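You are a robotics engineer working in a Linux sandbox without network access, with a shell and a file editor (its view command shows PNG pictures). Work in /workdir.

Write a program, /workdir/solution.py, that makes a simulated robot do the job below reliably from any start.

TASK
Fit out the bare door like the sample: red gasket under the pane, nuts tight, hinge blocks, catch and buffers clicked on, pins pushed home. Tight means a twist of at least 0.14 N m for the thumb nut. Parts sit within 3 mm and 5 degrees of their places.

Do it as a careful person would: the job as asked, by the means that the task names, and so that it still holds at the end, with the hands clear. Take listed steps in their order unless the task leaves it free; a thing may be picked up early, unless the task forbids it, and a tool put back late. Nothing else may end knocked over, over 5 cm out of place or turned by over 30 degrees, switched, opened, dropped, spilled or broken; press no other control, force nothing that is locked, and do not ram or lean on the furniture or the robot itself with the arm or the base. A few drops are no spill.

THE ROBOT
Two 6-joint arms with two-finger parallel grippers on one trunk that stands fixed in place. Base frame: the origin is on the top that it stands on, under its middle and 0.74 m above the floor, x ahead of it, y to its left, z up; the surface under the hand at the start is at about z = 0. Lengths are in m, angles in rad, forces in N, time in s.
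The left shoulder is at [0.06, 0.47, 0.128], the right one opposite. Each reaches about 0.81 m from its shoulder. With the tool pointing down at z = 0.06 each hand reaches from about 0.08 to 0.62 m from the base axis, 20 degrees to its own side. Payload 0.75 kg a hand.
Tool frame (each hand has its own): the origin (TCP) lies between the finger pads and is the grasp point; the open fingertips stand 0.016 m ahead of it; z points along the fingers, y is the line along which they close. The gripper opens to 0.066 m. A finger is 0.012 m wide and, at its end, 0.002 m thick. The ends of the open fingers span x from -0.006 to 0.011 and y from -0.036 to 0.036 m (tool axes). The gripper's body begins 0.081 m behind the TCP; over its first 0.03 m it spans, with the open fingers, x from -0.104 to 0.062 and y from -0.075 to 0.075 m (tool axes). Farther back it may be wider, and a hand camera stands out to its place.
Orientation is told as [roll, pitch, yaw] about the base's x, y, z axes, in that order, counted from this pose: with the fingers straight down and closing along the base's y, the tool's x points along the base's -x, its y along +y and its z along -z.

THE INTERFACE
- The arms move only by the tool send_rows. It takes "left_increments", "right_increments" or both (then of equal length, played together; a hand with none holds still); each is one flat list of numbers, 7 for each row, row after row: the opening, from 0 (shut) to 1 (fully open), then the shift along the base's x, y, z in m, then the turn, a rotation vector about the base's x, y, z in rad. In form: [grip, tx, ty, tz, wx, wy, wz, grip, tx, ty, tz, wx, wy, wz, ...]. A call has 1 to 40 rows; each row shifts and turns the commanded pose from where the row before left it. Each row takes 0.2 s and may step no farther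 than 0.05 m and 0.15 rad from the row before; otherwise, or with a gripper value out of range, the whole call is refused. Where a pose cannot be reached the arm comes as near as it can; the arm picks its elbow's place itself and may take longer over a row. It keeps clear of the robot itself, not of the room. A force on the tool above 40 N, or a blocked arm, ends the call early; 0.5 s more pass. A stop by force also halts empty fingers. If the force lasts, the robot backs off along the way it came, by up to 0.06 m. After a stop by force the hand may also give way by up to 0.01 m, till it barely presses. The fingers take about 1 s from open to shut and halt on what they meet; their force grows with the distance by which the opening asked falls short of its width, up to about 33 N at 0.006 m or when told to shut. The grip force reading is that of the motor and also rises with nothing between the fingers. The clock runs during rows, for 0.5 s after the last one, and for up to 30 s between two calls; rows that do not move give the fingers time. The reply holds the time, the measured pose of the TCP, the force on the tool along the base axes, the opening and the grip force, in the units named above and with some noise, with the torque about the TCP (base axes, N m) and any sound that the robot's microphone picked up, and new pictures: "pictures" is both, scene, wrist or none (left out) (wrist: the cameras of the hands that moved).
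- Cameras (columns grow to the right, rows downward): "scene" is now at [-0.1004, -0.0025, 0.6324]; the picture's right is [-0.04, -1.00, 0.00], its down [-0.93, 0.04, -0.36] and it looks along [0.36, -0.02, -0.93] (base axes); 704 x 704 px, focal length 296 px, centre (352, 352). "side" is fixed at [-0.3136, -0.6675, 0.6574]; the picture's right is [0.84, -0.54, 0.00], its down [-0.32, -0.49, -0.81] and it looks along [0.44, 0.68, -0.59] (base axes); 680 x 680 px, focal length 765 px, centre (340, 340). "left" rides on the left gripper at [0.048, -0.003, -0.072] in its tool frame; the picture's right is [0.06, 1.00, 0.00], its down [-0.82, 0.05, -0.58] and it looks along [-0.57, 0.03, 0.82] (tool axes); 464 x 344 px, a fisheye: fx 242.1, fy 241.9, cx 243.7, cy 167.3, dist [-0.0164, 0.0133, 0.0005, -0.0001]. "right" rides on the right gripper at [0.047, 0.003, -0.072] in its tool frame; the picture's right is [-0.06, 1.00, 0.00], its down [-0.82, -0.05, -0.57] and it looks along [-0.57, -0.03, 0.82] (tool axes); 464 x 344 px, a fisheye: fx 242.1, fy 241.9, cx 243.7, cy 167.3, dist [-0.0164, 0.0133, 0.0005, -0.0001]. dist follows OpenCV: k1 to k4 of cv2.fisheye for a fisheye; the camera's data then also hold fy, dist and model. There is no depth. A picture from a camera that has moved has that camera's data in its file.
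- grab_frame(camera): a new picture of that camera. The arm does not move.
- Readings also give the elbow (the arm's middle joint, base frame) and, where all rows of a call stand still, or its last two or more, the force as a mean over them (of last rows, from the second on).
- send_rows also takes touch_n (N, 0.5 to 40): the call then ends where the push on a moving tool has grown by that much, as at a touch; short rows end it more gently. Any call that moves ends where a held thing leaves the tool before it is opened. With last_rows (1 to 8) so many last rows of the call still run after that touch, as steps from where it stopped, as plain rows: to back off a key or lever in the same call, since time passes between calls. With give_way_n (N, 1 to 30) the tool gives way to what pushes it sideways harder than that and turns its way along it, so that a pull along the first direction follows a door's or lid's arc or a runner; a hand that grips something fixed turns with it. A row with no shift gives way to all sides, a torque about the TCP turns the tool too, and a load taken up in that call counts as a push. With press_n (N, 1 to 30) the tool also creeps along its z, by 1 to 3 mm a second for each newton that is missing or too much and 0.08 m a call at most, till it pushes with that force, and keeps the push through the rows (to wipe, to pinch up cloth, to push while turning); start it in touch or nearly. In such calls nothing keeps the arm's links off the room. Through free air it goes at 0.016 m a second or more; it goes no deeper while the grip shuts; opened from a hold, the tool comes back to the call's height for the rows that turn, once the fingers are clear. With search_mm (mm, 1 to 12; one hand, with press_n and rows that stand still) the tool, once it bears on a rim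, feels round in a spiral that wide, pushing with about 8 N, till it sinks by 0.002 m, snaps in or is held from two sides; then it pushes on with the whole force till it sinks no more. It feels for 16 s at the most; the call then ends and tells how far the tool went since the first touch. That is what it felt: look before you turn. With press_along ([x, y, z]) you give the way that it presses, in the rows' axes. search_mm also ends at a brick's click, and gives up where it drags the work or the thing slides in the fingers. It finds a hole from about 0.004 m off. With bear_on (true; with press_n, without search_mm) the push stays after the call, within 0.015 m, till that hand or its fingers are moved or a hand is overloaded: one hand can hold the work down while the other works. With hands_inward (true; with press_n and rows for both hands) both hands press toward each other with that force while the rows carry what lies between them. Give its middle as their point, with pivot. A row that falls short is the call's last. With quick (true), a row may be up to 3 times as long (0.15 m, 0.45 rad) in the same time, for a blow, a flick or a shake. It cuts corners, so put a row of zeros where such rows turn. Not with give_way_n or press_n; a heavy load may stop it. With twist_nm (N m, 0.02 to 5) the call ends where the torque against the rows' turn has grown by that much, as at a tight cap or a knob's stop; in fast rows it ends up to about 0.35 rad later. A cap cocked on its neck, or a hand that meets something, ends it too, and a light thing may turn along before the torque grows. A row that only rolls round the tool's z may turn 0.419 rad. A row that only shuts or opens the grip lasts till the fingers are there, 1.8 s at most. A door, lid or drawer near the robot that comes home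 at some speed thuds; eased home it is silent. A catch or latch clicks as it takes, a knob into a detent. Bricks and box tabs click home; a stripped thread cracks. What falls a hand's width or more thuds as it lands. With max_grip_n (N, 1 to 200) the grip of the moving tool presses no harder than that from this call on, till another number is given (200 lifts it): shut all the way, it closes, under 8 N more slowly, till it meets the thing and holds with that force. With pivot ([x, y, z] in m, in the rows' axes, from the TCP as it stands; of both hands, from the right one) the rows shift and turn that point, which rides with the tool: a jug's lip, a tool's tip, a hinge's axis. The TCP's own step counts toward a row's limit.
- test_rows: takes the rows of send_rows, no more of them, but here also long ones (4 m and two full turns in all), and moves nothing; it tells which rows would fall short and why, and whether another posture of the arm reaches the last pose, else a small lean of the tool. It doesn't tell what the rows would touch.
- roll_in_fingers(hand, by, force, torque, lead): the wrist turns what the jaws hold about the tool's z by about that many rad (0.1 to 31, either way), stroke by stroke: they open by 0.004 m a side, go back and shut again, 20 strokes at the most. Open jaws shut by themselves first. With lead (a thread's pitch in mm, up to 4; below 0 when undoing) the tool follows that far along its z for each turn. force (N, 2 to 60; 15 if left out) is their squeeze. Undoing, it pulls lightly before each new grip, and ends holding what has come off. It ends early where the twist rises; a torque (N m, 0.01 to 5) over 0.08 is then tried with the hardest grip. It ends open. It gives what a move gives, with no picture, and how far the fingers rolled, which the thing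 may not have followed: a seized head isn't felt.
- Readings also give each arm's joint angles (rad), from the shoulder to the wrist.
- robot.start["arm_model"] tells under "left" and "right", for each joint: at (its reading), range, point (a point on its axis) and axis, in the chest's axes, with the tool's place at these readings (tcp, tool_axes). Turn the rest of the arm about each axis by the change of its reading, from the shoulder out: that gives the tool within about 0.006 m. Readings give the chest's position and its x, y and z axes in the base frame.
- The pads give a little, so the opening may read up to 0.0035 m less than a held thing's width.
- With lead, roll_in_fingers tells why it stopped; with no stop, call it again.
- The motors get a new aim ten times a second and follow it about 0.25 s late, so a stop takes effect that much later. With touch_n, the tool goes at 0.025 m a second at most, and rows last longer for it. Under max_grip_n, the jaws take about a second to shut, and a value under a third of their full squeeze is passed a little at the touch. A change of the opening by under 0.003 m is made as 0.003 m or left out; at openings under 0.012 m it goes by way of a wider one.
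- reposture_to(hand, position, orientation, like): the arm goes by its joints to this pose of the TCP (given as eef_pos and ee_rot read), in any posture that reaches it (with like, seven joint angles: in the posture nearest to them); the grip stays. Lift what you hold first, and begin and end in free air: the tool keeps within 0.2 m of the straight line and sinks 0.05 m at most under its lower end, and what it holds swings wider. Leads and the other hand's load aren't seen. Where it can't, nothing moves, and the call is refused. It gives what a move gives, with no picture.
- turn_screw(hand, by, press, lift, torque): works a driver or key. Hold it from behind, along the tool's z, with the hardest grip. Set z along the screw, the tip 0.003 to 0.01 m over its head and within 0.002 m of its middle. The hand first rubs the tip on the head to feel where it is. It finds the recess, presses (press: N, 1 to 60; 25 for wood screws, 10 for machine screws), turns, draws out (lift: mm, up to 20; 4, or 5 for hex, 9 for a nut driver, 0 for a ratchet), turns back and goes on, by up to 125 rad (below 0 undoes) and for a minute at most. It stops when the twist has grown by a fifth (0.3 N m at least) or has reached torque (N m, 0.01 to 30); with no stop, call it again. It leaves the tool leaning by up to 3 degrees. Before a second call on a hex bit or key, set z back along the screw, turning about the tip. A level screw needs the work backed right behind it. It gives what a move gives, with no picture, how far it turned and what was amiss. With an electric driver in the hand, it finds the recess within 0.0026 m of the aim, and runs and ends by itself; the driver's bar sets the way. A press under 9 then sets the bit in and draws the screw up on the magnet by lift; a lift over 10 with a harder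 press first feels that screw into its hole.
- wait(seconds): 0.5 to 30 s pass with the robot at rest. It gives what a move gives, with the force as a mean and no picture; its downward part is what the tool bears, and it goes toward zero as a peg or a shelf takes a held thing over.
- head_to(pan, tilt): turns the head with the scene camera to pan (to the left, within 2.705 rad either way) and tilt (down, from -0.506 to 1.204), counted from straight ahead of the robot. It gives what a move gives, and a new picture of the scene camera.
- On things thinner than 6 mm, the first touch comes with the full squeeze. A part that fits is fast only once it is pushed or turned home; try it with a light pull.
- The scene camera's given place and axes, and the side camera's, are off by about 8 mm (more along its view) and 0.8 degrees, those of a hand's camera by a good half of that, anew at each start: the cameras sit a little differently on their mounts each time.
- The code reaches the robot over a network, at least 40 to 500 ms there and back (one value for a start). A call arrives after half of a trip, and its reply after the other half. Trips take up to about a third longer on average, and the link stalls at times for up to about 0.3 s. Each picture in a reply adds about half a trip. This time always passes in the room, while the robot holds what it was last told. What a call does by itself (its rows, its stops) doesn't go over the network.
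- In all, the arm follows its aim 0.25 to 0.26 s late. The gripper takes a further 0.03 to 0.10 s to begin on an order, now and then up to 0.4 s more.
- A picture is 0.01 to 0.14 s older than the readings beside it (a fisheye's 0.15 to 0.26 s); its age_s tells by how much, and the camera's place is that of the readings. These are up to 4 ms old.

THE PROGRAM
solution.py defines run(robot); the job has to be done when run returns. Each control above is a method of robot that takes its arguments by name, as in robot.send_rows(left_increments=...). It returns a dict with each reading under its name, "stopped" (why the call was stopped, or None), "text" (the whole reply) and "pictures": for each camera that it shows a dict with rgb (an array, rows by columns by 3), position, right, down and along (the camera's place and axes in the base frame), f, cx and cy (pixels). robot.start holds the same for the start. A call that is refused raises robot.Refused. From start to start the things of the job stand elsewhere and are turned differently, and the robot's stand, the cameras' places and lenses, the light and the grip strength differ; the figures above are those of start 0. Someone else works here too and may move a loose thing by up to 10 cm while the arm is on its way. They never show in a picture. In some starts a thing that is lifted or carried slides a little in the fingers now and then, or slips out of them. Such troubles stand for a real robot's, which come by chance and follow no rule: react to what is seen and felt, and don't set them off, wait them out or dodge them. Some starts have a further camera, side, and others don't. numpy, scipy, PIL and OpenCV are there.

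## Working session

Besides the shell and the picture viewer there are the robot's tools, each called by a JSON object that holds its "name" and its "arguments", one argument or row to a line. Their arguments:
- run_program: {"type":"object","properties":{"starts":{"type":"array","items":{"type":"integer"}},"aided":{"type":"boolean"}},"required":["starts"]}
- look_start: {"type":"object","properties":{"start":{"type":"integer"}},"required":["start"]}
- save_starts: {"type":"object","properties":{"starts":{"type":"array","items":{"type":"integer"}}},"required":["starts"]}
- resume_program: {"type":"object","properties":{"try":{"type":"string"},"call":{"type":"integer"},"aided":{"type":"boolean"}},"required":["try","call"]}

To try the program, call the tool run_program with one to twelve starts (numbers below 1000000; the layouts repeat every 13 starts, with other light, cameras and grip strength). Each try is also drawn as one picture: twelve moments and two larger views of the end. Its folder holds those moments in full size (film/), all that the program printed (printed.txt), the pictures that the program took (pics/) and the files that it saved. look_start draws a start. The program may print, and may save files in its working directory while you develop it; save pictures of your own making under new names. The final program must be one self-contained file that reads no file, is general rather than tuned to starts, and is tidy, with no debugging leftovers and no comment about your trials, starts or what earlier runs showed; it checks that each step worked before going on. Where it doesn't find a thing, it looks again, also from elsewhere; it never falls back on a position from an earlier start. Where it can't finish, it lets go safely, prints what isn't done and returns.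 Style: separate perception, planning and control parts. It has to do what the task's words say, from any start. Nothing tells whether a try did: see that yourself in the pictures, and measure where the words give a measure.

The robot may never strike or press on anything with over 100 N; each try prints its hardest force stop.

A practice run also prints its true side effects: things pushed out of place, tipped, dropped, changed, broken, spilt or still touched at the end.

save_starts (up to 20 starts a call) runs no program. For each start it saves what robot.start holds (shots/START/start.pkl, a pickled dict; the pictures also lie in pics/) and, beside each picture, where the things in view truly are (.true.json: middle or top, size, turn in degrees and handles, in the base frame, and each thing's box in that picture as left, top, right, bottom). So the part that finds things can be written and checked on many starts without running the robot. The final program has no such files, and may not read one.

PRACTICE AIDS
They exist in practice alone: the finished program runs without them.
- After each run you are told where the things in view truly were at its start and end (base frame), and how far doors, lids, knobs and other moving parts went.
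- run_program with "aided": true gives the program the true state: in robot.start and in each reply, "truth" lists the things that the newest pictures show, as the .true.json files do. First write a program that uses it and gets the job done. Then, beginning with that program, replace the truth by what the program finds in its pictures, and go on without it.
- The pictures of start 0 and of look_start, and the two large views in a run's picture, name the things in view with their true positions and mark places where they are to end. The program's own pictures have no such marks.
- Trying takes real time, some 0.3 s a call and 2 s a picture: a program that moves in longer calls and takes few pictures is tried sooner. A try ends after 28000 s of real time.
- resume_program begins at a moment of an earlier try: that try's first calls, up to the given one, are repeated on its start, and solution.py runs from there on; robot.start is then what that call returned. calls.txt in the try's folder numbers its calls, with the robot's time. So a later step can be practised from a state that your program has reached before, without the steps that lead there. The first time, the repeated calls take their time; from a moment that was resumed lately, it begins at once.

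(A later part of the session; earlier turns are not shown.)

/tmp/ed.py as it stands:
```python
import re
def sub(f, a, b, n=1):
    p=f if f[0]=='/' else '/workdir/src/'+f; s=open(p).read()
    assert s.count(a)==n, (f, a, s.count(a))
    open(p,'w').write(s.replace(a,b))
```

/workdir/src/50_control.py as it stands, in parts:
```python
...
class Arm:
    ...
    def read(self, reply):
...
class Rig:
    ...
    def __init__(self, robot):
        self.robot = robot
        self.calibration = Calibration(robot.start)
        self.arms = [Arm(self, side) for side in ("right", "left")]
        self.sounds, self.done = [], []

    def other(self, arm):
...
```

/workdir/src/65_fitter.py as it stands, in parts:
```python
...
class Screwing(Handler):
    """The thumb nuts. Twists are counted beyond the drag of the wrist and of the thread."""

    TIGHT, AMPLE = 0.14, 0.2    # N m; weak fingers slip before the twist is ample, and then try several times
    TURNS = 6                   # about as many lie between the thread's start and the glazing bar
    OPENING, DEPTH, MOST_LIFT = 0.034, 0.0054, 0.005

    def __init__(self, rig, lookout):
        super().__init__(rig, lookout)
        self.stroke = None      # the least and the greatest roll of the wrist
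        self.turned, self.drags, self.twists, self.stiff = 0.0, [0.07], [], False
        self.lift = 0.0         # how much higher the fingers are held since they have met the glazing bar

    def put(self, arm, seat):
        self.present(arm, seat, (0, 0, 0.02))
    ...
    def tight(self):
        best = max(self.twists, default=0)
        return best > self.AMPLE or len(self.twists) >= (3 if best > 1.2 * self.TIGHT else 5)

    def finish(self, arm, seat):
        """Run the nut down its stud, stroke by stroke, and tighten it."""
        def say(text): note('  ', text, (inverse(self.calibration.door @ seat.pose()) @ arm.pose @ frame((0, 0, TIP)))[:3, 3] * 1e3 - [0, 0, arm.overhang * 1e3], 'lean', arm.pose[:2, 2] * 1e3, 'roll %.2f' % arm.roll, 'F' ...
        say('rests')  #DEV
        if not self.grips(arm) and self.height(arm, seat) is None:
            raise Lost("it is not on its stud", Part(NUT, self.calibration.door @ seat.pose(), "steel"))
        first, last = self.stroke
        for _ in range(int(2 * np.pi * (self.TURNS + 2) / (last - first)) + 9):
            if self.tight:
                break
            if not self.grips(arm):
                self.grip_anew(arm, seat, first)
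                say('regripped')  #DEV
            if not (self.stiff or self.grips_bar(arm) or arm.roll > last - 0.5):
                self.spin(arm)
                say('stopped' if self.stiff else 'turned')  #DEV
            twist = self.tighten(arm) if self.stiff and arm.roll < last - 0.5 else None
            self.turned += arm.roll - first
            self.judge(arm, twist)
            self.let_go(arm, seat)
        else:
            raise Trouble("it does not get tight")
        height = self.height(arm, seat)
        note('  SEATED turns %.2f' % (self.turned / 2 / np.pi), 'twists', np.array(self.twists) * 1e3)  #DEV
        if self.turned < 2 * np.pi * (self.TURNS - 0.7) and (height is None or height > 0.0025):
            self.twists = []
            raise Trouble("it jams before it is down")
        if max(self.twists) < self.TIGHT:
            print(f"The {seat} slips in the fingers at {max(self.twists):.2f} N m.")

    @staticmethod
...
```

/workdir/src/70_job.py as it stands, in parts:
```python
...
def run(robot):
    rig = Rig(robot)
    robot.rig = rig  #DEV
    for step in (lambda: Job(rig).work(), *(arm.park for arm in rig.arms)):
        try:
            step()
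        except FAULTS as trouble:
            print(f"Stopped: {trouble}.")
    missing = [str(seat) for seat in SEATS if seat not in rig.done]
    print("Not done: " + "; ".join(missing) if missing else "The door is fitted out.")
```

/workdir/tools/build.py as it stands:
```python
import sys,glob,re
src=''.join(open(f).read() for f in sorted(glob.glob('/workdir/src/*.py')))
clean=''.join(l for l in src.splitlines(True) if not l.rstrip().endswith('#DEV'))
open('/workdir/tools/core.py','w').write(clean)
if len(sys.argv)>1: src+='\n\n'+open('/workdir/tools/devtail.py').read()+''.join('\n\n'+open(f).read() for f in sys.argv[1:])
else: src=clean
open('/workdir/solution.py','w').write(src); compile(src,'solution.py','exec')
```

```bash
cd /workdir; cat > /tmp/e1.py <<'EOF'
exec(open('/tmp/ed.py').read())
sub('50_control.py', "        self.sounds, self.done = [], []\n",
    "        self.sounds = []\n        self.done, self.slack = [], []  # the seats that are filled, and those of them whose nut is not tight\n")
sub('65_fitter.py', """        best = max(self.twists, default=0)
        return best > self.AMPLE or len(self.twists) >= (3 if best > 1.2 * self.TIGHT else 5)
""", """        \"\"\"Whether the twist is ample or, the weaker it is, has been tried the more often.\"\"\"
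        best = max(self.twists, default=0) / self.TIGHT
        tries = 3 if best > 1.2 else 5 if best > 1.07 else 9 if best > 1 else self.MOST_TRIES
        return best * self.TIGHT > self.AMPLE or len(self.twists) >= tries
""")
sub('65_fitter.py', "    OPENING, DEPTH, MOST_LIFT = 0.034, 0.0054, 0.005\n", "    OPENING, DEPTH, MOST_LIFT, MOST_TRIES = 0.034, 0.0054, 0.005, 14\n")
sub('65_fitter.py', "(last - first)) + 9):", "(last - first)) + self.MOST_TRIES + 4):")
sub('65_fitter.py', """            print(f"The {seat} slips in the fingers at {max(self.twists):.2f} N m.")
""", """            print(f"The {seat} slips in the fingers at {max(self.twists):.3f} N m.")
            self.rig.slack.append(seat)
""")
sub('70_job.py', "if seat not in rig.done]", "if seat not in rig.done or seat in rig.slack]")
EOF
python3 /tmp/e1.py; sed -i 's/self\.done, self\.slack = \[\], \[\]/self.done, self.untight = [], []/' src/50_control.py; sed -i 's/self\.rig\.slack\.append/self.rig.untight.append/' src/65_fitter.py; sed -i 's/seat in rig\.slack/seat in rig.untight/' src/70_job.py; python3 tools/build.py; ./py tools/lint.py; grep -n "DEV\|note(\|traceback" solution.py; diff old/solution_040.py solution.py
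```

```text
unused: ['run']
long lines: []
1439c1439,1440
<         self.sounds, self.done = [], []
---
>         self.sounds = []
>         self.done, self.untight = [], []  # the seats that are filled, and those of them whose nut is not tight
1971c1972
<     OPENING, DEPTH, MOST_LIFT = 0.034, 0.0054, 0.005
---
>     OPENING, DEPTH, MOST_LIFT, MOST_TRIES = 0.034, 0.0054, 0.005, 14
2013,2014c2014,2017
<         best = max(self.twists, default=0)
<         return best > self.AMPLE or len(self.twists) >= (3 if best > 1.2 * self.TIGHT else 5)
---
>         """Whether the twist is ample or, the weaker it is, has been tried the more often."""
>         best = max(self.twists, default=0) / self.TIGHT
>         tries = 3 if best > 1.2 else 5 if best > 1.07 else 9 if best > 1 else self.MOST_TRIES
>         return best * self.TIGHT > self.AMPLE or len(self.twists) >= tries
2021c2024
<         for _ in range(int(2 * np.pi * (self.TURNS + 2) / (last - first)) + 9):
---
>         for _ in range(int(2 * np.pi * (self.TURNS + 2) / (last - first)) + self.MOST_TRIES + 4):
2039c2042,2043
<             print(f"The {seat} slips in the fingers at {max(self.twists):.2f} N m.")
---
>             print(f"The {seat} slips in the fingers at {max(self.twists):.3f} N m.")
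>             self.rig.untight.append(seat)
2380c2384
<     missing = [str(seat) for seat in SEATS if seat not in rig.done]
---
>     missing = [str(seat) for seat in SEATS if seat not in rig.done or seat in rig.untight]
```

```bash
cd /workdir; cp solution.py old/solution_041.py; cp -r src old/src_041; python3 -c "import ast;ast.parse(open('solution.py').read())"
```

```text
(no output)
```

{"name": "run_program", "arguments": {
  "starts": [184,185,186,187,188,189,190,191,192,193]
}}

```text
start 184: the program ran to its end; ended at 1917 s after 1143 calls; force stops 0; side effects: none; picture: runs/041_start184/film.png
truly, at the start (base frame, m): bare housing door middle [0.177, 0.019, 0.016], turned -71.0 degrees; window gasket middle [0.174, 0.273, 0.018], turned -97.0 degrees; laser window pane middle [0.257, 0.262, 0.019], turned -97.0 degrees; glazing bar middle [0.005, 0.163, 0.004], turned -100.0 degrees; glazing bar middle [0.092, 0.256, 0.004], turned -95.0 degrees; hinge pin middle [0.291, -0.256, 0.02], turned 118.0 degrees; hinge pin middle [0.332, -0.25, 0.02], turned 106.0 degrees; thumb nut middle [0.03, -0.164, 0.007], turned -88.0 degrees; thumb nut middle [0.003, -0.247, 0.007], turned -105.0 degrees; thumb nut middle [0.06, -0.219, 0.007], turned -75.0 degrees; thumb nut middle [-0.013, -0.293, 0.007], turned -64.0 degrees; hinge block middle [0.202, -0.168, 0.016], turned -113.0 degrees; hinge block middle [0.216, -0.302, 0.016], turned -86.0 degrees; magnetic catch middle [0.169, -0.273, 0.009], turned -75.0 degrees; rubber buffer middle [0.018, -0.079, 0.009], turned -99.0 degrees; rubber buffer middle [0.122, -0.178, 0.009], turned -109.0 degrees
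truly, at the end (base frame, m): bare housing door middle [0.173, 0.018, 0.016], turned -73.0 degrees; window gasket middle [0.173, 0.018, 0.004], turned -74.0 degrees; laser window pane middle [0.173, 0.019, 0.009], turned -73.0 degrees; glazing bar middle [0.202, 0.028, 0.016], turned -74.0 degrees; glazing bar middle [0.143, 0.01, 0.016], turned -74.0 degrees; hinge pin middle [0.251, -0.062, 0.026], turned -162.0 degrees; hinge pin middle [0.194, 0.128, 0.026], turned 17.0 degrees; thumb nut middle [0.153, -0.025, 0.027], turned -109.0 degrees; thumb nut middle [0.133, 0.044, 0.027], turned 167.0 degrees; thumb nut middle [0.192, 0.062, 0.027], turned -87.0 degrees; thumb nut middle [0.213, -0.007, 0.027], turned 8.0 degrees; hinge block middle [0.195, 0.127, 0.018], turned -73.0 degrees; hinge block middle [0.251, -0.061, 0.018], turned -73.0 degrees; magnetic catch middle [0.118, 0.002, 0.011], turned -73.0 degrees; rubber buffer middle [0.143, 0.118, 0.011], turned 119.0 degrees; rubber buffer middle [0.203, -0.081, 0.011], turned -32.0 degrees
The door is fitted out.

start 185: the program ran to its end; ended at 1971 s after 978 calls; force stops 0; side effects: none; picture: runs/041_start185/film.png
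truly, at the start (base frame, m): bare housing door middle [0.185, 0.094, 0.016], turned -100.0 degrees; window gasket middle [0.264, 0.327, 0.018], turned -85.0 degrees; laser window pane middle [0.347, 0.334, 0.019], turned -85.0 degrees; glazing bar middle [0.012, 0.209, 0.004], turned -78.0 degrees; glazing bar middle [0.094, 0.311, 0.004], turned -113.0 degrees; hinge pin middle [0.355, -0.177, 0.02], turned 89.0 degrees; hinge pin middle [0.394, -0.192, 0.02], turned 77.0 degrees; thumb nut middle [-0.01, -0.096, 0.007], turned -108.0 degrees; thumb nut middle [0.047, -0.098, 0.007], turned -75.0 degrees; thumb nut middle [0.028, -0.145, 0.007], turned -57.0 degrees; thumb nut middle [0.059, -0.224, 0.007], turned -106.0 degrees; hinge block middle [0.262, -0.12, 0.016], turned -86.0 degrees; hinge block middle [0.102, -0.114, 0.016], turned -78.0 degrees; magnetic catch middle [0.153, -0.221, 0.009], turned -93.0 degrees; rubber buffer middle [0.139, -0.09, 0.009], turned -57.0 degrees; rubber buffer middle [0.082, -0.181, 0.009], turned -92.0 degrees
truly, at the end (base frame, m): bare housing door middle [0.179, 0.099, 0.016], turned -99.0 degrees; window gasket middle [0.179, 0.099, 0.004], turned -99.0 degrees; laser window pane middle [0.179, 0.099, 0.009], turned -99.0 degrees; glazing bar middle [0.148, 0.103, 0.016], turned -99.0 degrees; glazing bar middle [0.209, 0.094, 0.016], turned -99.0 degrees; hinge pin middle [0.245, 0.189, 0.026], turned -8.0 degrees; hinge pin middle [0.215, -0.007, 0.026], turned 171.0 degrees; thumb nut middle [0.154, 0.139, 0.027], turned -106.0 degrees; thumb nut middle [0.142, 0.068, 0.027], turned -154.0 degrees; thumb nut middle [0.215, 0.13, 0.027], turned -14.0 degrees; thumb nut middle [0.204, 0.059, 0.027], turned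 0.0 degrees; hinge block middle [0.215, -0.006, 0.018], turned -99.0 degrees; hinge block middle [0.245, 0.188, 0.018], turned 82.0 degrees; magnetic catch middle [0.122, 0.108, 0.011], turned -98.0 degrees; rubber buffer middle [0.195, 0.202, 0.011], turned 109.0 degrees; rubber buffer middle [0.143, 0.21, 0.011], turned -174.0 degrees
The door is fitted out.

start 186: the program ran to its end; ended at 1884 s after 1029 calls; force stops 0; side effects: none; picture: runs/041_start186/film.png
truly, at the start (base frame, m): bare housing door middle [0.151, 0.055, 0.016], turned -98.0 degrees; window gasket middle [0.231, 0.344, 0.018], turned -115.0 degrees; laser window pane middle [0.307, 0.308, 0.019], turned -115.0 degrees; glazing bar middle [0.014, 0.3, 0.004], turned -120.0 degrees; glazing bar middle [0.092, 0.283, 0.004], turned -99.0 degrees; hinge pin middle [0.335, -0.18, 0.02], turned 64.0 degrees; hinge pin middle [0.364, -0.209, 0.02], turned 52.0 degrees; thumb nut middle [0.007, -0.105, 0.007], turned -89.0 degrees; thumb nut middle [0.053, -0.116, 0.007], turned -79.0 degrees; thumb nut middle [-0.002, -0.158, 0.007], turned -116.0 degrees; thumb nut middle [-0.007, -0.321, 0.007], turned -84.0 degrees; hinge block middle [0.293, -0.094, 0.016], turned -91.0 degrees; hinge block middle [0.191, -0.191, 0.016], turned -103.0 degrees; magnetic catch middle [0.149, -0.247, 0.009], turned -112.0 degrees; rubber buffer middle [0.033, -0.067, 0.009], turned -82.0 degrees; rubber buffer middle [0.076, -0.221, 0.009], turned -125.0 degrees
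truly, at the end (base frame, m): bare housing door middle [0.15, 0.061, 0.016], turned -98.0 degrees; window gasket middle [0.15, 0.061, 0.004], turned -98.0 degrees; laser window pane middle [0.15, 0.061, 0.009], turned -98.0 degrees; glazing bar middle [0.12, 0.064, 0.016], turned -98.0 degrees; glazing bar middle [0.181, 0.056, 0.016], turned -98.0 degrees; hinge pin middle [0.215, 0.152, 0.026], turned -7.0 degrees; hinge pin middle [0.188, -0.045, 0.026], turned 173.0 degrees; thumb nut middle [0.124, 0.1, 0.027], turned -105.0 degrees; thumb nut middle [0.115, 0.029, 0.027], turned 75.0 degrees; thumb nut middle [0.186, 0.092, 0.027], turned 126.0 degrees; thumb nut middle [0.176, 0.021, 0.027], turned 71.0 degrees; hinge block middle [0.189, -0.044, 0.018], turned -97.0 degrees; hinge block middle [0.215, 0.151, 0.018], turned 82.0 degrees; magnetic catch middle [0.094, 0.068, 0.011], turned -98.0 degrees; rubber buffer middle [0.113, 0.171, 0.011], turned -32.0 degrees; rubber buffer middle [0.164, 0.164, 0.011], turned -26.0 degrees
The glazing bar at (0, -31) mm on the door: the left hand was stopped: stopped in row 5 (left hand): the held thing left the tool; the commanded pose is now the measured one.
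The glazing bar at (0, -31) mm on the door: the glazing bar has left the hand.
The door is fitted out.

start 187: the program ran to its end; ended at 1689 s after 1173 calls; force stops 0; side effects: none; picture: runs/041_start187/film.png
truly, at the start (base frame, m): bare housing door middle [0.158, -0.026, 0.016], turned -102.0 degrees; window gasket middle [0.163, 0.233, 0.018], turned -89.0 degrees; laser window pane middle [0.247, 0.234, 0.019], turned -89.0 degrees; glazing bar middle [-0.01, 0.268, 0.004], turned -103.0 degrees; glazing bar middle [0.066, 0.194, 0.004], turned -116.0 degrees; hinge pin middle [0.239, -0.252, 0.02], turned 99.0 degrees; hinge pin middle [0.279, -0.259, 0.02], turned 87.0 degrees; thumb nut middle [0.027, -0.113, 0.007], turned -99.0 degrees; thumb nut middle [0.01, -0.215, 0.007], turned -74.0 degrees; thumb nut middle [0.046, -0.283, 0.007], turned -98.0 degrees; thumb nut middle [0.044, -0.34, 0.007], turned -54.0 degrees; hinge block middle [0.137, -0.194, 0.016], turned -62.0 degrees; hinge block middle [0.185, -0.303, 0.016], turned -100.0 degrees; magnetic catch middle [0.149, -0.367, 0.009], turned -80.0 degrees; rubber buffer middle [0.052, -0.194, 0.009], turned -73.0 degrees; rubber buffer middle [0.039, -0.149, 0.009], turned -84.0 degrees
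truly, at the end (base frame, m): bare housing door middle [0.152, -0.033, 0.016], turned -105.0 degrees; window gasket middle [0.152, -0.034, 0.004], turned -105.0 degrees; laser window pane middle [0.152, -0.033, 0.009], turned -105.0 degrees; glazing bar middle [0.122, -0.025, 0.016], turned -105.0 degrees; glazing bar middle [0.182, -0.041, 0.016], turned -105.0 degrees; hinge pin middle [0.228, 0.049, 0.026], turned -15.0 degrees; hinge pin middle [0.177, -0.142, 0.026], turned 165.0 degrees; thumb nut middle [0.191, -0.006, 0.027], turned -47.0 degrees; thumb nut middle [0.173, -0.076, 0.027], turned 22.0 degrees; thumb nut middle [0.113, -0.06, 0.027], turned -122.0 degrees; thumb nut middle [0.131, 0.01, 0.027], turned 90.0 degrees; hinge block middle [0.177, -0.141, 0.018], turned -105.0 degrees; hinge block middle [0.227, 0.048, 0.018], turned -105.0 degrees; magnetic catch middle [0.097, -0.018, 0.011], turned 75.0 degrees; rubber buffer middle [0.125, -0.134, 0.011], turned 1.0 degrees; rubber buffer middle [0.129, 0.081, 0.011], turned -179.0 degrees
The door is fitted out.

start 188: the program ran to its end; ended at 1593 s after 990 calls; force stops 0; side effects: none; picture: runs/041_start188/film.png
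truly, at the start (base frame, m): bare housing door middle [0.199, 0.06, 0.016], turned -112.0 degrees; window gasket middle [0.289, 0.321, 0.018], turned -97.0 degrees; laser window pane middle [0.373, 0.311, 0.019], turned -97.0 degrees; glazing bar middle [0.007, 0.197, 0.004], turned -94.0 degrees; glazing bar middle [0.154, 0.271, 0.004], turned -101.0 degrees; hinge pin middle [0.349, -0.175, 0.02], turned 87.0 degrees; hinge pin middle [0.387, -0.191, 0.02], turned 75.0 degrees; thumb nut middle [-0.018, -0.175, 0.007], turned -96.0 degrees; thumb nut middle [0.052, -0.199, 0.007], turned -105.0 degrees; thumb nut middle [0.042, -0.257, 0.007], turned -116.0 degrees; thumb nut middle [-0.003, -0.351, 0.007], turned -76.0 degrees; hinge block middle [0.27, -0.173, 0.016], turned -120.0 degrees; hinge block middle [0.149, -0.12, 0.016], turned -125.0 degrees; magnetic catch middle [0.144, -0.255, 0.009], turned -77.0 degrees; rubber buffer middle [0.161, -0.181, 0.009], turned -102.0 degrees; rubber buffer middle [0.207, -0.184, 0.009], turned -120.0 degrees
truly, at the end (base frame, m): bare housing door middle [0.195, 0.061, 0.016], turned -110.0 degrees; window gasket middle [0.195, 0.06, 0.004], turned -110.0 degrees; laser window pane middle [0.194, 0.061, 0.009], turned -110.0 degrees; glazing bar middle [0.166, 0.072, 0.016], turned -110.0 degrees; glazing bar middle [0.224, 0.05, 0.016], turned -110.0 degrees; hinge pin middle [0.277, 0.136, 0.026], turned -20.0 degrees; hinge pin middle [0.21, -0.05, 0.026], turned -20.0 degrees; thumb nut middle [0.236, 0.084, 0.027], turned -53.0 degrees; thumb nut middle [0.153, 0.037, 0.027], turned 99.0 degrees; thumb nut middle [0.212, 0.016, 0.027], turned 3.0 degrees; thumb nut middle [0.178, 0.105, 0.027],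 turned -125.0 degrees; hinge block middle [0.277, 0.135, 0.018], turned 70.0 degrees; hinge block middle [0.21, -0.049, 0.018], turned -110.0 degrees; magnetic catch middle [0.141, 0.08, 0.011], turned -110.0 degrees; rubber buffer middle [0.23, 0.159, 0.011], turned 27.0 degrees; rubber buffer middle [0.181, 0.176, 0.011], turned -13.0 degrees
The door is fitted out.

start 189: the program ran to its end; ended at 1722 s after 982 calls; force stops 0; side effects: none; picture: runs/041_start189/film.png
truly, at the start (base frame, m): bare housing door middle [0.217, 0.053, 0.016], turned -79.0 degrees; window gasket middle [0.211, 0.304, 0.018], turned -79.0 degrees; laser window pane middle [0.293, 0.32, 0.019], turned -79.0 degrees; glazing bar middle [0.005, 0.224, 0.004], turned -88.0 degrees; glazing bar middle [0.046, 0.191, 0.004], turned -92.0 degrees; hinge pin middle [0.284, -0.216, 0.02], turned 107.0 degrees; hinge pin middle [0.325, -0.218, 0.02], turned 95.0 degrees; thumb nut middle [0.02, -0.096, 0.007], turned -90.0 degrees; thumb nut middle [0.061, -0.215, 0.007], turned -86.0 degrees; thumb nut middle [-0.017, -0.194, 0.007], turned -90.0 degrees; thumb nut middle [0.057, -0.268, 0.007], turned -93.0 degrees; hinge block middle [0.171, -0.15, 0.016], turned -99.0 degrees; hinge block middle [0.134, -0.157, 0.016], turned -99.0 degrees; magnetic catch middle [0.203, -0.335, 0.009], turned -111.0 degrees; rubber buffer middle [0.058, -0.15, 0.009], turned -94.0 degrees; rubber buffer middle [0.139, -0.245, 0.009], turned -118.0 degrees
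truly, at the end (base frame, m): bare housing door middle [0.204, 0.047, 0.016], turned -84.0 degrees; window gasket middle [0.204, 0.047, 0.004], turned -84.0 degrees; laser window pane middle [0.204, 0.047, 0.009], turned -84.0 degrees; glazing bar middle [0.174, 0.045, 0.016], turned -84.0 degrees; glazing bar middle [0.235, 0.05, 0.016], turned -84.0 degrees; hinge pin middle [0.265, -0.046, 0.026], turned 5.0 degrees; hinge pin middle [0.246, 0.151, 0.026], turned 6.0 degrees; thumb nut middle [0.169, 0.08, 0.027], turned 85.0 degrees; thumb nut middle [0.231, 0.086, 0.027], turned 99.0 degrees; thumb nut middle [0.177, 0.008, 0.027], turned -118.0 degrees; thumb nut middle [0.238, 0.014, 0.027], turned 3.0 degrees; hinge block middle [0.265, -0.045, 0.018], turned -85.0 degrees; hinge block middle [0.246, 0.15, 0.018], turned -84.0 degrees; magnetic catch middle [0.147, 0.041, 0.011], turned -85.0 degrees; rubber buffer middle [0.194, 0.151, 0.011], turned 169.0 degrees; rubber buffer middle [0.142, 0.145, 0.011], turned 173.0 degrees
The door is fitted out.

start 190: the program ran to its end; ended at 386 s after 249 calls; force stops 0; side effects: none; picture: runs/041_start190/film.png
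truly, at the start (base frame, m): bare housing door middle [0.201, 0.033, 0.016], turned -122.0 degrees; window gasket middle [0.194, 0.303, 0.018], turned -108.0 degrees; laser window pane middle [0.273, 0.277, 0.019], turned -108.0 degrees; glazing bar middle [0.01, 0.211, 0.004], turned -107.0 degrees; glazing bar middle [0.077, 0.305, 0.004], turned -102.0 degrees; hinge pin middle [0.258, -0.259, 0.02], turned 86.0 degrees; hinge pin middle [0.296, -0.276, 0.02], turned 74.0 degrees; thumb nut middle [0.022, -0.103, 0.007], turned -103.0 degrees; thumb nut middle [0.119, -0.151, 0.007], turned -70.0 degrees; thumb nut middle [0.033, -0.255, 0.007], turned -81.0 degrees; thumb nut middle [0.016, -0.294, 0.007], turned -91.0 degrees; hinge block middle [0.153, -0.22, 0.016], turned -57.0 degrees; hinge block middle [0.171, -0.275, 0.016], turned -67.0 degrees; magnetic catch middle [0.183, -0.348, 0.009], turned -64.0 degrees; rubber buffer middle [0.192, -0.171, 0.009], turned -74.0 degrees; rubber buffer middle [-0.017, -0.18, 0.009], turned -113.0 degrees
truly, at the end (base frame, m): bare housing door middle [0.201, 0.033, 0.016], turned -122.0 degrees; window gasket middle [0.201, 0.034, 0.004], turned -122.0 degrees; laser window pane middle [0.2, 0.033, 0.009], turned -122.0 degrees; glazing bar middle [0.227, 0.017, 0.016], turned -122.0 degrees; glazing bar middle [0.08, 0.305, 0.004], turned -102.0 degrees; hinge pin middle [0.258, -0.259, 0.02], turned 86.0 degrees; hinge pin middle [0.296, -0.276, 0.02], turned 74.0 degrees; thumb nut middle [0.022, -0.103, 0.007], turned -103.0 degrees; thumb nut middle [0.119, -0.151, 0.007], turned -70.0 degrees; thumb nut middle [0.033, -0.255, 0.007], turned -81.0 degrees; thumb nut middle [0.016, -0.294, 0.007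], turned -91.0 degrees; hinge block middle [0.153, -0.22, 0.016], turned -57.0 degrees; hinge block middle [0.171, -0.275, 0.016], turned -67.0 degrees; magnetic catch middle [0.183, -0.348, 0.009], turned -64.0 degrees; rubber buffer middle [0.192, -0.171, 0.009], turned -74.0 degrees; rubber buffer middle [-0.017, -0.18, 0.009], turned -113.0 degrees
The pane at (0, 0) mm on the door: the left hand was stopped: stopped in row 13 (left hand): the held thing left the tool; the commanded pose is now the measured one.
The pane at (0, 0) mm on the door: the pane has left the hand.
The glazing bar at (0, -31) mm on the door: the left hand was stopped: stopped in row 2 (left hand): the held thing left the tool; the commanded pose is now the measured one.
The glazing bar at (0, -31) mm on the door: the glazing bar has left the hand.
The glazing bar at (0, -31) mm on the door: the glazing bar has left the hand.
The glazing bar at (0, -31) mm on the door: the glazing bar has left the hand.
The glazing bar at (0, -31) mm on the door: the glazing bar has left the hand.
The glazing bar at (0, -31) mm on the door: the glazing bar has left the hand.
The glazing bar at (0, -31) mm on the door: the glazing bar has left the hand.
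The glazing bar at (0, -31) mm on the door: the glazing bar has left the hand.
The glazing bar at (0, -31) mm on the door: the glazing bar has left the hand.
The glazing bar at (0, -31) mm on the door: the glazing bar has left the hand.
The glazing bar at (0, -31) mm on the door: the glazing bar has left the hand.
The glazing bar at (0, -31) mm on the door: the glazing bar has left the hand.
The glazing bar at (0, -31) mm on the door: the glazing bar has left the hand.
The glazing bar at (0, -31) mm on the door: the glazing bar has left the hand.
Stopped: the glazing bar at (0, -31) mm on the door could not be fitted.
Not done: glazing bar at (0, -31) mm on the door; thumb nut at (36, 31) mm on the door; thumb nut at (36, -31) mm on the door; thumb nut at (-36, 31) mm on the door; thumb nut at (-36, -31) mm on the door; hinge block at (-98, 52) mm on the door; hinge block at (98, 52) mm on the door; catch at (0, -57) mm on the door; buffer at (104, 0) mm on the door; buffer at (104, -52) mm on the door; buffer at (-104, 0) mm on the door; buffer at (-104, -52) mm on the door; hinge pin at (-80, 52) mm on the door; hinge pin at (80, 52) mm on the door

start 191: the program ran to its end; ended at 1871 s after 1010 calls; force stops 0; side effects: none; picture: runs/041_start191/film.png
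truly, at the start (base frame, m): bare housing door middle [0.194, 0.028, 0.016], turned -82.0 degrees; window gasket middle [0.218, 0.357, 0.018], turned -97.0 degrees; laser window pane middle [0.302, 0.347, 0.019], turned -97.0 degrees; glazing bar middle [-0.017, 0.337, 0.004], turned -96.0 degrees; glazing bar middle [0.068, 0.259, 0.004], turned -60.0 degrees; hinge pin middle [0.277, -0.197, 0.02], turned 89.0 degrees; hinge pin middle [0.315, -0.211, 0.02], turned 77.0 degrees; thumb nut middle [0.043, -0.085, 0.007], turned -72.0 degrees; thumb nut middle [0.029, -0.158, 0.007], turned -73.0 degrees; thumb nut middle [0.008, -0.213, 0.007], turned -117.0 degrees; thumb nut middle [0.032, -0.255, 0.007], turned -84.0 degrees; hinge block middle [0.147, -0.147, 0.016], turned -105.0 degrees; hinge block middle [0.173, -0.195, 0.016], turned -98.0 degrees; magnetic catch middle [0.263, -0.339, 0.009], turned -59.0 degrees; rubber buffer middle [-0.005, -0.091, 0.009], turned -122.0 degrees; rubber buffer middle [0.091, -0.156, 0.009], turned -101.0 degrees
truly, at the end (base frame, m): bare housing door middle [0.187, 0.024, 0.016], turned -83.0 degrees; window gasket middle [0.188, 0.024, 0.004], turned -83.0 degrees; laser window pane middle [0.187, 0.024, 0.009], turned -83.0 degrees; glazing bar middle [0.218, 0.027, 0.016], turned 97.0 degrees; glazing bar middle [0.156, 0.02, 0.016], turned -83.0 degrees; hinge pin middle [0.226, 0.129, 0.026], turned 7.0 degrees; hinge pin middle [0.251, -0.068, 0.026], turned -173.0 degrees; thumb nut middle [0.213, 0.064, 0.027], turned -121.0 degrees; thumb nut middle [0.152, 0.056, 0.027], turned 40.0 degrees; thumb nut middle [0.161, -0.016, 0.027], turned 54.0 degrees; thumb nut middle [0.222, -0.008, 0.027], turned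 21.0 degrees; hinge block middle [0.226, 0.128, 0.018], turned 97.0 degrees; hinge block middle [0.251, -0.067, 0.018], turned -83.0 degrees; magnetic catch middle [0.131, 0.017, 0.011], turned -83.0 degrees; rubber buffer middle [0.122, 0.12, 0.011], turned 1.0 degrees; rubber buffer middle [0.2, -0.079, 0.011], turned 168.0 degrees
The door is fitted out.

start 192: the program ran to its end; ended at 2026 s after 1070 calls; force stops 0; side effects: none; picture: runs/041_start192/film.png
truly, at the start (base frame, m): bare housing door middle [0.184, 0.044, 0.016], turned -115.0 degrees; window gasket middle [0.205, 0.355, 0.018], turned -83.0 degrees; laser window pane middle [0.288, 0.366, 0.019], turned -83.0 degrees; glazing bar middle [-0.008, 0.319, 0.004], turned -92.0 degrees; glazing bar middle [0.083, 0.285, 0.004], turned -50.0 degrees; hinge pin middle [0.246, -0.182, 0.02], turned 123.0 degrees; hinge pin middle [0.286, -0.173, 0.02], turned 111.0 degrees; thumb nut middle [0.038, -0.145, 0.007], turned -95.0 degrees; thumb nut middle [0.006, -0.191, 0.007], turned -92.0 degrees; thumb nut middle [0.055, -0.247, 0.007], turned -55.0 degrees; thumb nut middle [0.029, -0.291, 0.007], turned -106.0 degrees; hinge block middle [0.177, -0.163, 0.016], turned -85.0 degrees; hinge block middle [0.163, -0.227, 0.016], turned -112.0 degrees; magnetic catch middle [0.275, -0.313, 0.009], turned -65.0 degrees; rubber buffer middle [-0.004, -0.121, 0.009], turned -57.0 degrees; rubber buffer middle [0.116, -0.158, 0.009], turned -114.0 degrees
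truly, at the end (base frame, m): bare housing door middle [0.183, 0.024, 0.016], turned -113.0 degrees; window gasket middle [0.183, 0.023, 0.004], turned -114.0 degrees; laser window pane middle [0.183, 0.024, 0.009], turned -113.0 degrees; glazing bar middle [0.154, 0.036, 0.016], turned -113.0 degrees; glazing bar middle [0.211, 0.011, 0.016], turned -114.0 degrees; hinge pin middle [0.191, -0.088, 0.026], turned 157.0 degrees; hinge pin middle [0.269, 0.094, 0.026], turned -23.0 degrees; thumb nut middle [0.14, 0.003, 0.027], turned -56.0 degrees; thumb nut middle [0.168, 0.069, 0.027], turned -115.0 degrees; thumb nut middle [0.197, -0.022, 0.027], turned 65.0 degrees; thumb nut middle [0.225, 0.045, 0.027], turned -144.0 degrees; hinge block middle [0.192, -0.087, 0.018], turned -113.0 degrees; hinge block middle [0.269, 0.093, 0.018], turned 67.0 degrees; magnetic catch middle [0.13, 0.046, 0.011], turned 67.0 degrees; rubber buffer middle [0.176, 0.14, 0.011], turned -66.0 degrees; rubber buffer middle [0.142, -0.072, 0.011], turned 169.0 degrees
The catch at (0, -57) mm on the door: the catch is not where it was seen.
The door is fitted out.

start 193: the program ran to its end; ended at 1739 s after 990 calls; force stops 0; side effects: none; picture: runs/041_start193/film.png
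truly, at the start (base frame, m): bare housing door middle [0.166, 0.041, 0.016], turned -73.0 degrees; window gasket middle [0.195, 0.307, 0.018], turned -61.0 degrees; laser window pane middle [0.269, 0.348, 0.019], turned -61.0 degrees; glazing bar middle [-0.008, 0.219, 0.004], turned -86.0 degrees; glazing bar middle [0.051, 0.32, 0.004], turned -106.0 degrees; hinge pin middle [0.247, -0.197, 0.02], turned 106.0 degrees; hinge pin middle [0.288, -0.2, 0.02], turned 94.0 degrees; thumb nut middle [-0.016, -0.152, 0.007], turned -109.0 degrees; thumb nut middle [0.049, -0.13, 0.007], turned -111.0 degrees; thumb nut middle [0.027, -0.219, 0.007], turned -93.0 degrees; thumb nut middle [-0.012, -0.25, 0.007], turned -73.0 degrees; hinge block middle [0.132, -0.176, 0.016], turned -104.0 degrees; hinge block middle [0.185, -0.136, 0.016], turned -116.0 degrees; magnetic catch middle [0.036, -0.313, 0.009], turned -65.0 degrees; rubber buffer middle [0.177, -0.2, 0.009], turned -124.0 degrees; rubber buffer middle [0.078, -0.186, 0.009], turned -74.0 degrees
truly, at the end (base frame, m): bare housing door middle [0.157, 0.024, 0.016], turned -78.0 degrees; window gasket middle [0.157, 0.024, 0.004], turned -78.0 degrees; laser window pane middle [0.158, 0.024, 0.009], turned -78.0 degrees; glazing bar middle [0.127, 0.018, 0.016], turned -78.0 degrees; glazing bar middle [0.187, 0.03, 0.016], turned -78.0 degrees; hinge pin middle [0.188, 0.131, 0.026], turned -169.0 degrees; hinge pin middle [0.228, -0.062, 0.026], turned 12.0 degrees; thumb nut middle [0.18, 0.065, 0.027], turned -129.0 degrees; thumb nut middle [0.119, 0.053, 0.027], turned 79.0 degrees; thumb nut middle [0.134, -0.018, 0.027], turned 114.0 degrees; thumb nut middle [0.195, -0.005, 0.027], turned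 39.0 degrees; hinge block middle [0.228, -0.062, 0.018], turned -79.0 degrees; hinge block middle [0.188, 0.13, 0.018], turned -79.0 degrees; magnetic catch middle [0.101, 0.012, 0.011], turned 101.0 degrees; rubber buffer middle [0.127, -0.088, 0.011], turned 158.0 degrees; rubber buffer middle [0.085, 0.115, 0.011], turned -153.0 degrees
The door is fitted out.
```

```bash
cd /workdir; ls runs/041_start190/pics | tail -60 | tr '\n' ' '; echo; sed -n 95,249p runs/041_start190/calls.txt | tr '\n' ';'; echo; grep -n "has left the hand" -B22 -A6 src/60_skills.py
```

```text
175_left.json 175_left.png 178_left.json 178_left.png 183_left.json 183_left.png 185_left.json 185_left.png 187_left.json 187_left.png 192_left.json 192_left.png 194_left.json 194_left.png 198_left.json 198_left.png 202_left.json 202_left.png 205_left.json 205_left.png 209_left.json 209_left.png 213_left.json 213_left.png 215_left.json 215_left.png 220_left.json 220_left.png 224_left.json 224_left.png 226_left.json 226_left.png 230_left.json 230_left.png 235_left.json 235_left.png 237_left.json 237_left.png 240_left.json 240_left.png 247_left.json 247_left.png 249_left.json 249_left.png 251_left.json 251_left.png 255_left.json 255_left.png 257_left.json 257_left.png 262_left.json 262_left.png 267_left.json 267_left.png 271_left.json 271_left.png 275_left.json 275_left.png 284_left.json 284_left.png 
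95 176.6 s test_rows;96 179.7 s send_rows;97 180.5 s test_rows;98 182.2 s send_rows;99 183.8 s send_rows;100 185.3 s send_rows;101 186.4 s send_rows;102 188.3 s send_rows;103 188.7 s test_rows;104 188.9 s test_rows;105 194.0 s send_rows;106 195.8 s send_rows;107 197.2 s send_rows;108 198.5 s send_rows;109 199.8 s send_rows;110 201.1 s send_rows;111 202.2 s send_rows;112 203.3 s send_rows;113 205.6 s send_rows;114 206.7 s test_rows;115 210.4 s send_rows;116 211.4 s test_rows;117 213.1 s send_rows;118 214.7 s send_rows;119 216.4 s send_rows;120 217.7 s send_rows;121 219.3 s send_rows;122 221.3 s send_rows;123 222.0 s test_rows;124 223.5 s send_rows;125 224.3 s test_rows;126 226.0 s send_rows;127 227.6 s send_rows;128 229.3 s send_rows;129 230.4 s send_rows;130 231.7 s send_rows;131 233.0 s send_rows;132 234.1 s send_rows;133 235.4 s send_rows;134 237.3 s send_rows;135 238.1 s test_rows;136 239.6 s send_rows;137 240.5 s test_rows;138 240.7 s test_rows;139 240.9 s test_rows;140 242.6 s send_rows;141 244.2 s send_rows;142 245.7 s send_rows;143 247.0 s send_rows;144 249.0 s send_rows;145 249.7 s test_rows;146 251.2 s send_rows;147 252.2 s test_rows;148 252.4 s test_rows;149 256.7 s send_rows;150 258.3 s send_rows;151 260.0 s send_rows;152 261.3 s send_rows;153 263.2 s send_rows;154 264.0 s test_rows;155 265.5 s send_rows;156 266.4 s test_rows;157 268.1 s send_rows;158 269.8 s send_rows;159 271.3 s send_rows;160 272.6 s send_rows;161 274.5 s send_rows;162 275.2 s test_rows;163 276.7 s send_rows;164 277.6 s test_rows;165 277.9 s test_rows;166 278.1 s test_rows;167 279.8 s send_rows;168 281.4 s send_rows;169 283.1 s send_rows;170 284.4 s send_rows;171 286.3 s send_rows;172 287.1 s test_rows;173 288.6 s send_rows;174 289.7 s test_rows;175 289.9 s test_rows;176 290.2 s test_rows;177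 292.1 s send_rows;178 293.7 s send_rows;179 295.2 s send_rows;180 296.5 s send_rows;181 298.4 s send_rows;182 299.1 s test_rows;183 300.8 s send_rows;184 301.7 s test_rows;185 301.9 s test_rows;186 302.1 s test_rows;187 304.0 s send_rows;188 305.6 s send_rows;189 307.1 s send_rows;190 308.6 s send_rows;191 310.6 s send_rows;192 311.3 s test_rows;193 312.8 s send_rows;194 313.8 s test_rows;195 314.0 s test_rows;196 314.2 s test_rows;197 316.1 s send_rows;198 317.7 s send_rows;199 319.3 s send_rows;200 320.6 s send_rows;201 322.6 s send_rows;202 323.3 s test_rows;203 325.0 s send_rows;204 326.0 s test_rows;205 326.2 s test_rows;206 330.3 s send_rows;207 331.9 s send_rows;208 333.0 s send_rows;209 334.1 s send_rows;210 335.4 s send_rows;211 336.7 s send_rows;212 338.6 s send_rows;213 339.4 s test_rows;214 340.6 s send_rows;215 341.6 s test_rows;216 343.2 s send_rows;217 344.8 s send_rows;218 346.6 s send_rows;219 347.9 s send_rows;220 349.8 s send_rows;221 350.5 s test_rows;222 352.0 s send_rows;223 353.0 s test_rows;224 353.2 s test_rows;225 353.4 s test_rows;226 355.7 s send_rows;227 357.3 s send_rows;228 358.8 s send_rows;229 360.1 s send_rows;230 360.3 s test_rows;231 362.4 s send_rows;232 363.1 s test_rows;233 363.3 s test_rows;234 363.5 s test_rows;235 365.6 s send_rows;236 366.6 s test_rows;237 366.8 s test_rows;238 367.0 s test_rows;239 369.3 s send_rows;240 370.9 s send_rows;241 372.0 s send_rows;242 373.9 s send_rows;243 375.4 s send_rows;244 376.5 s send_rows;245 377.8 s send_rows;246 378.0 s test_rows;247 380.1 s send_rows;248 380.4 s test_rows;249 386.0 s send_rows;
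```

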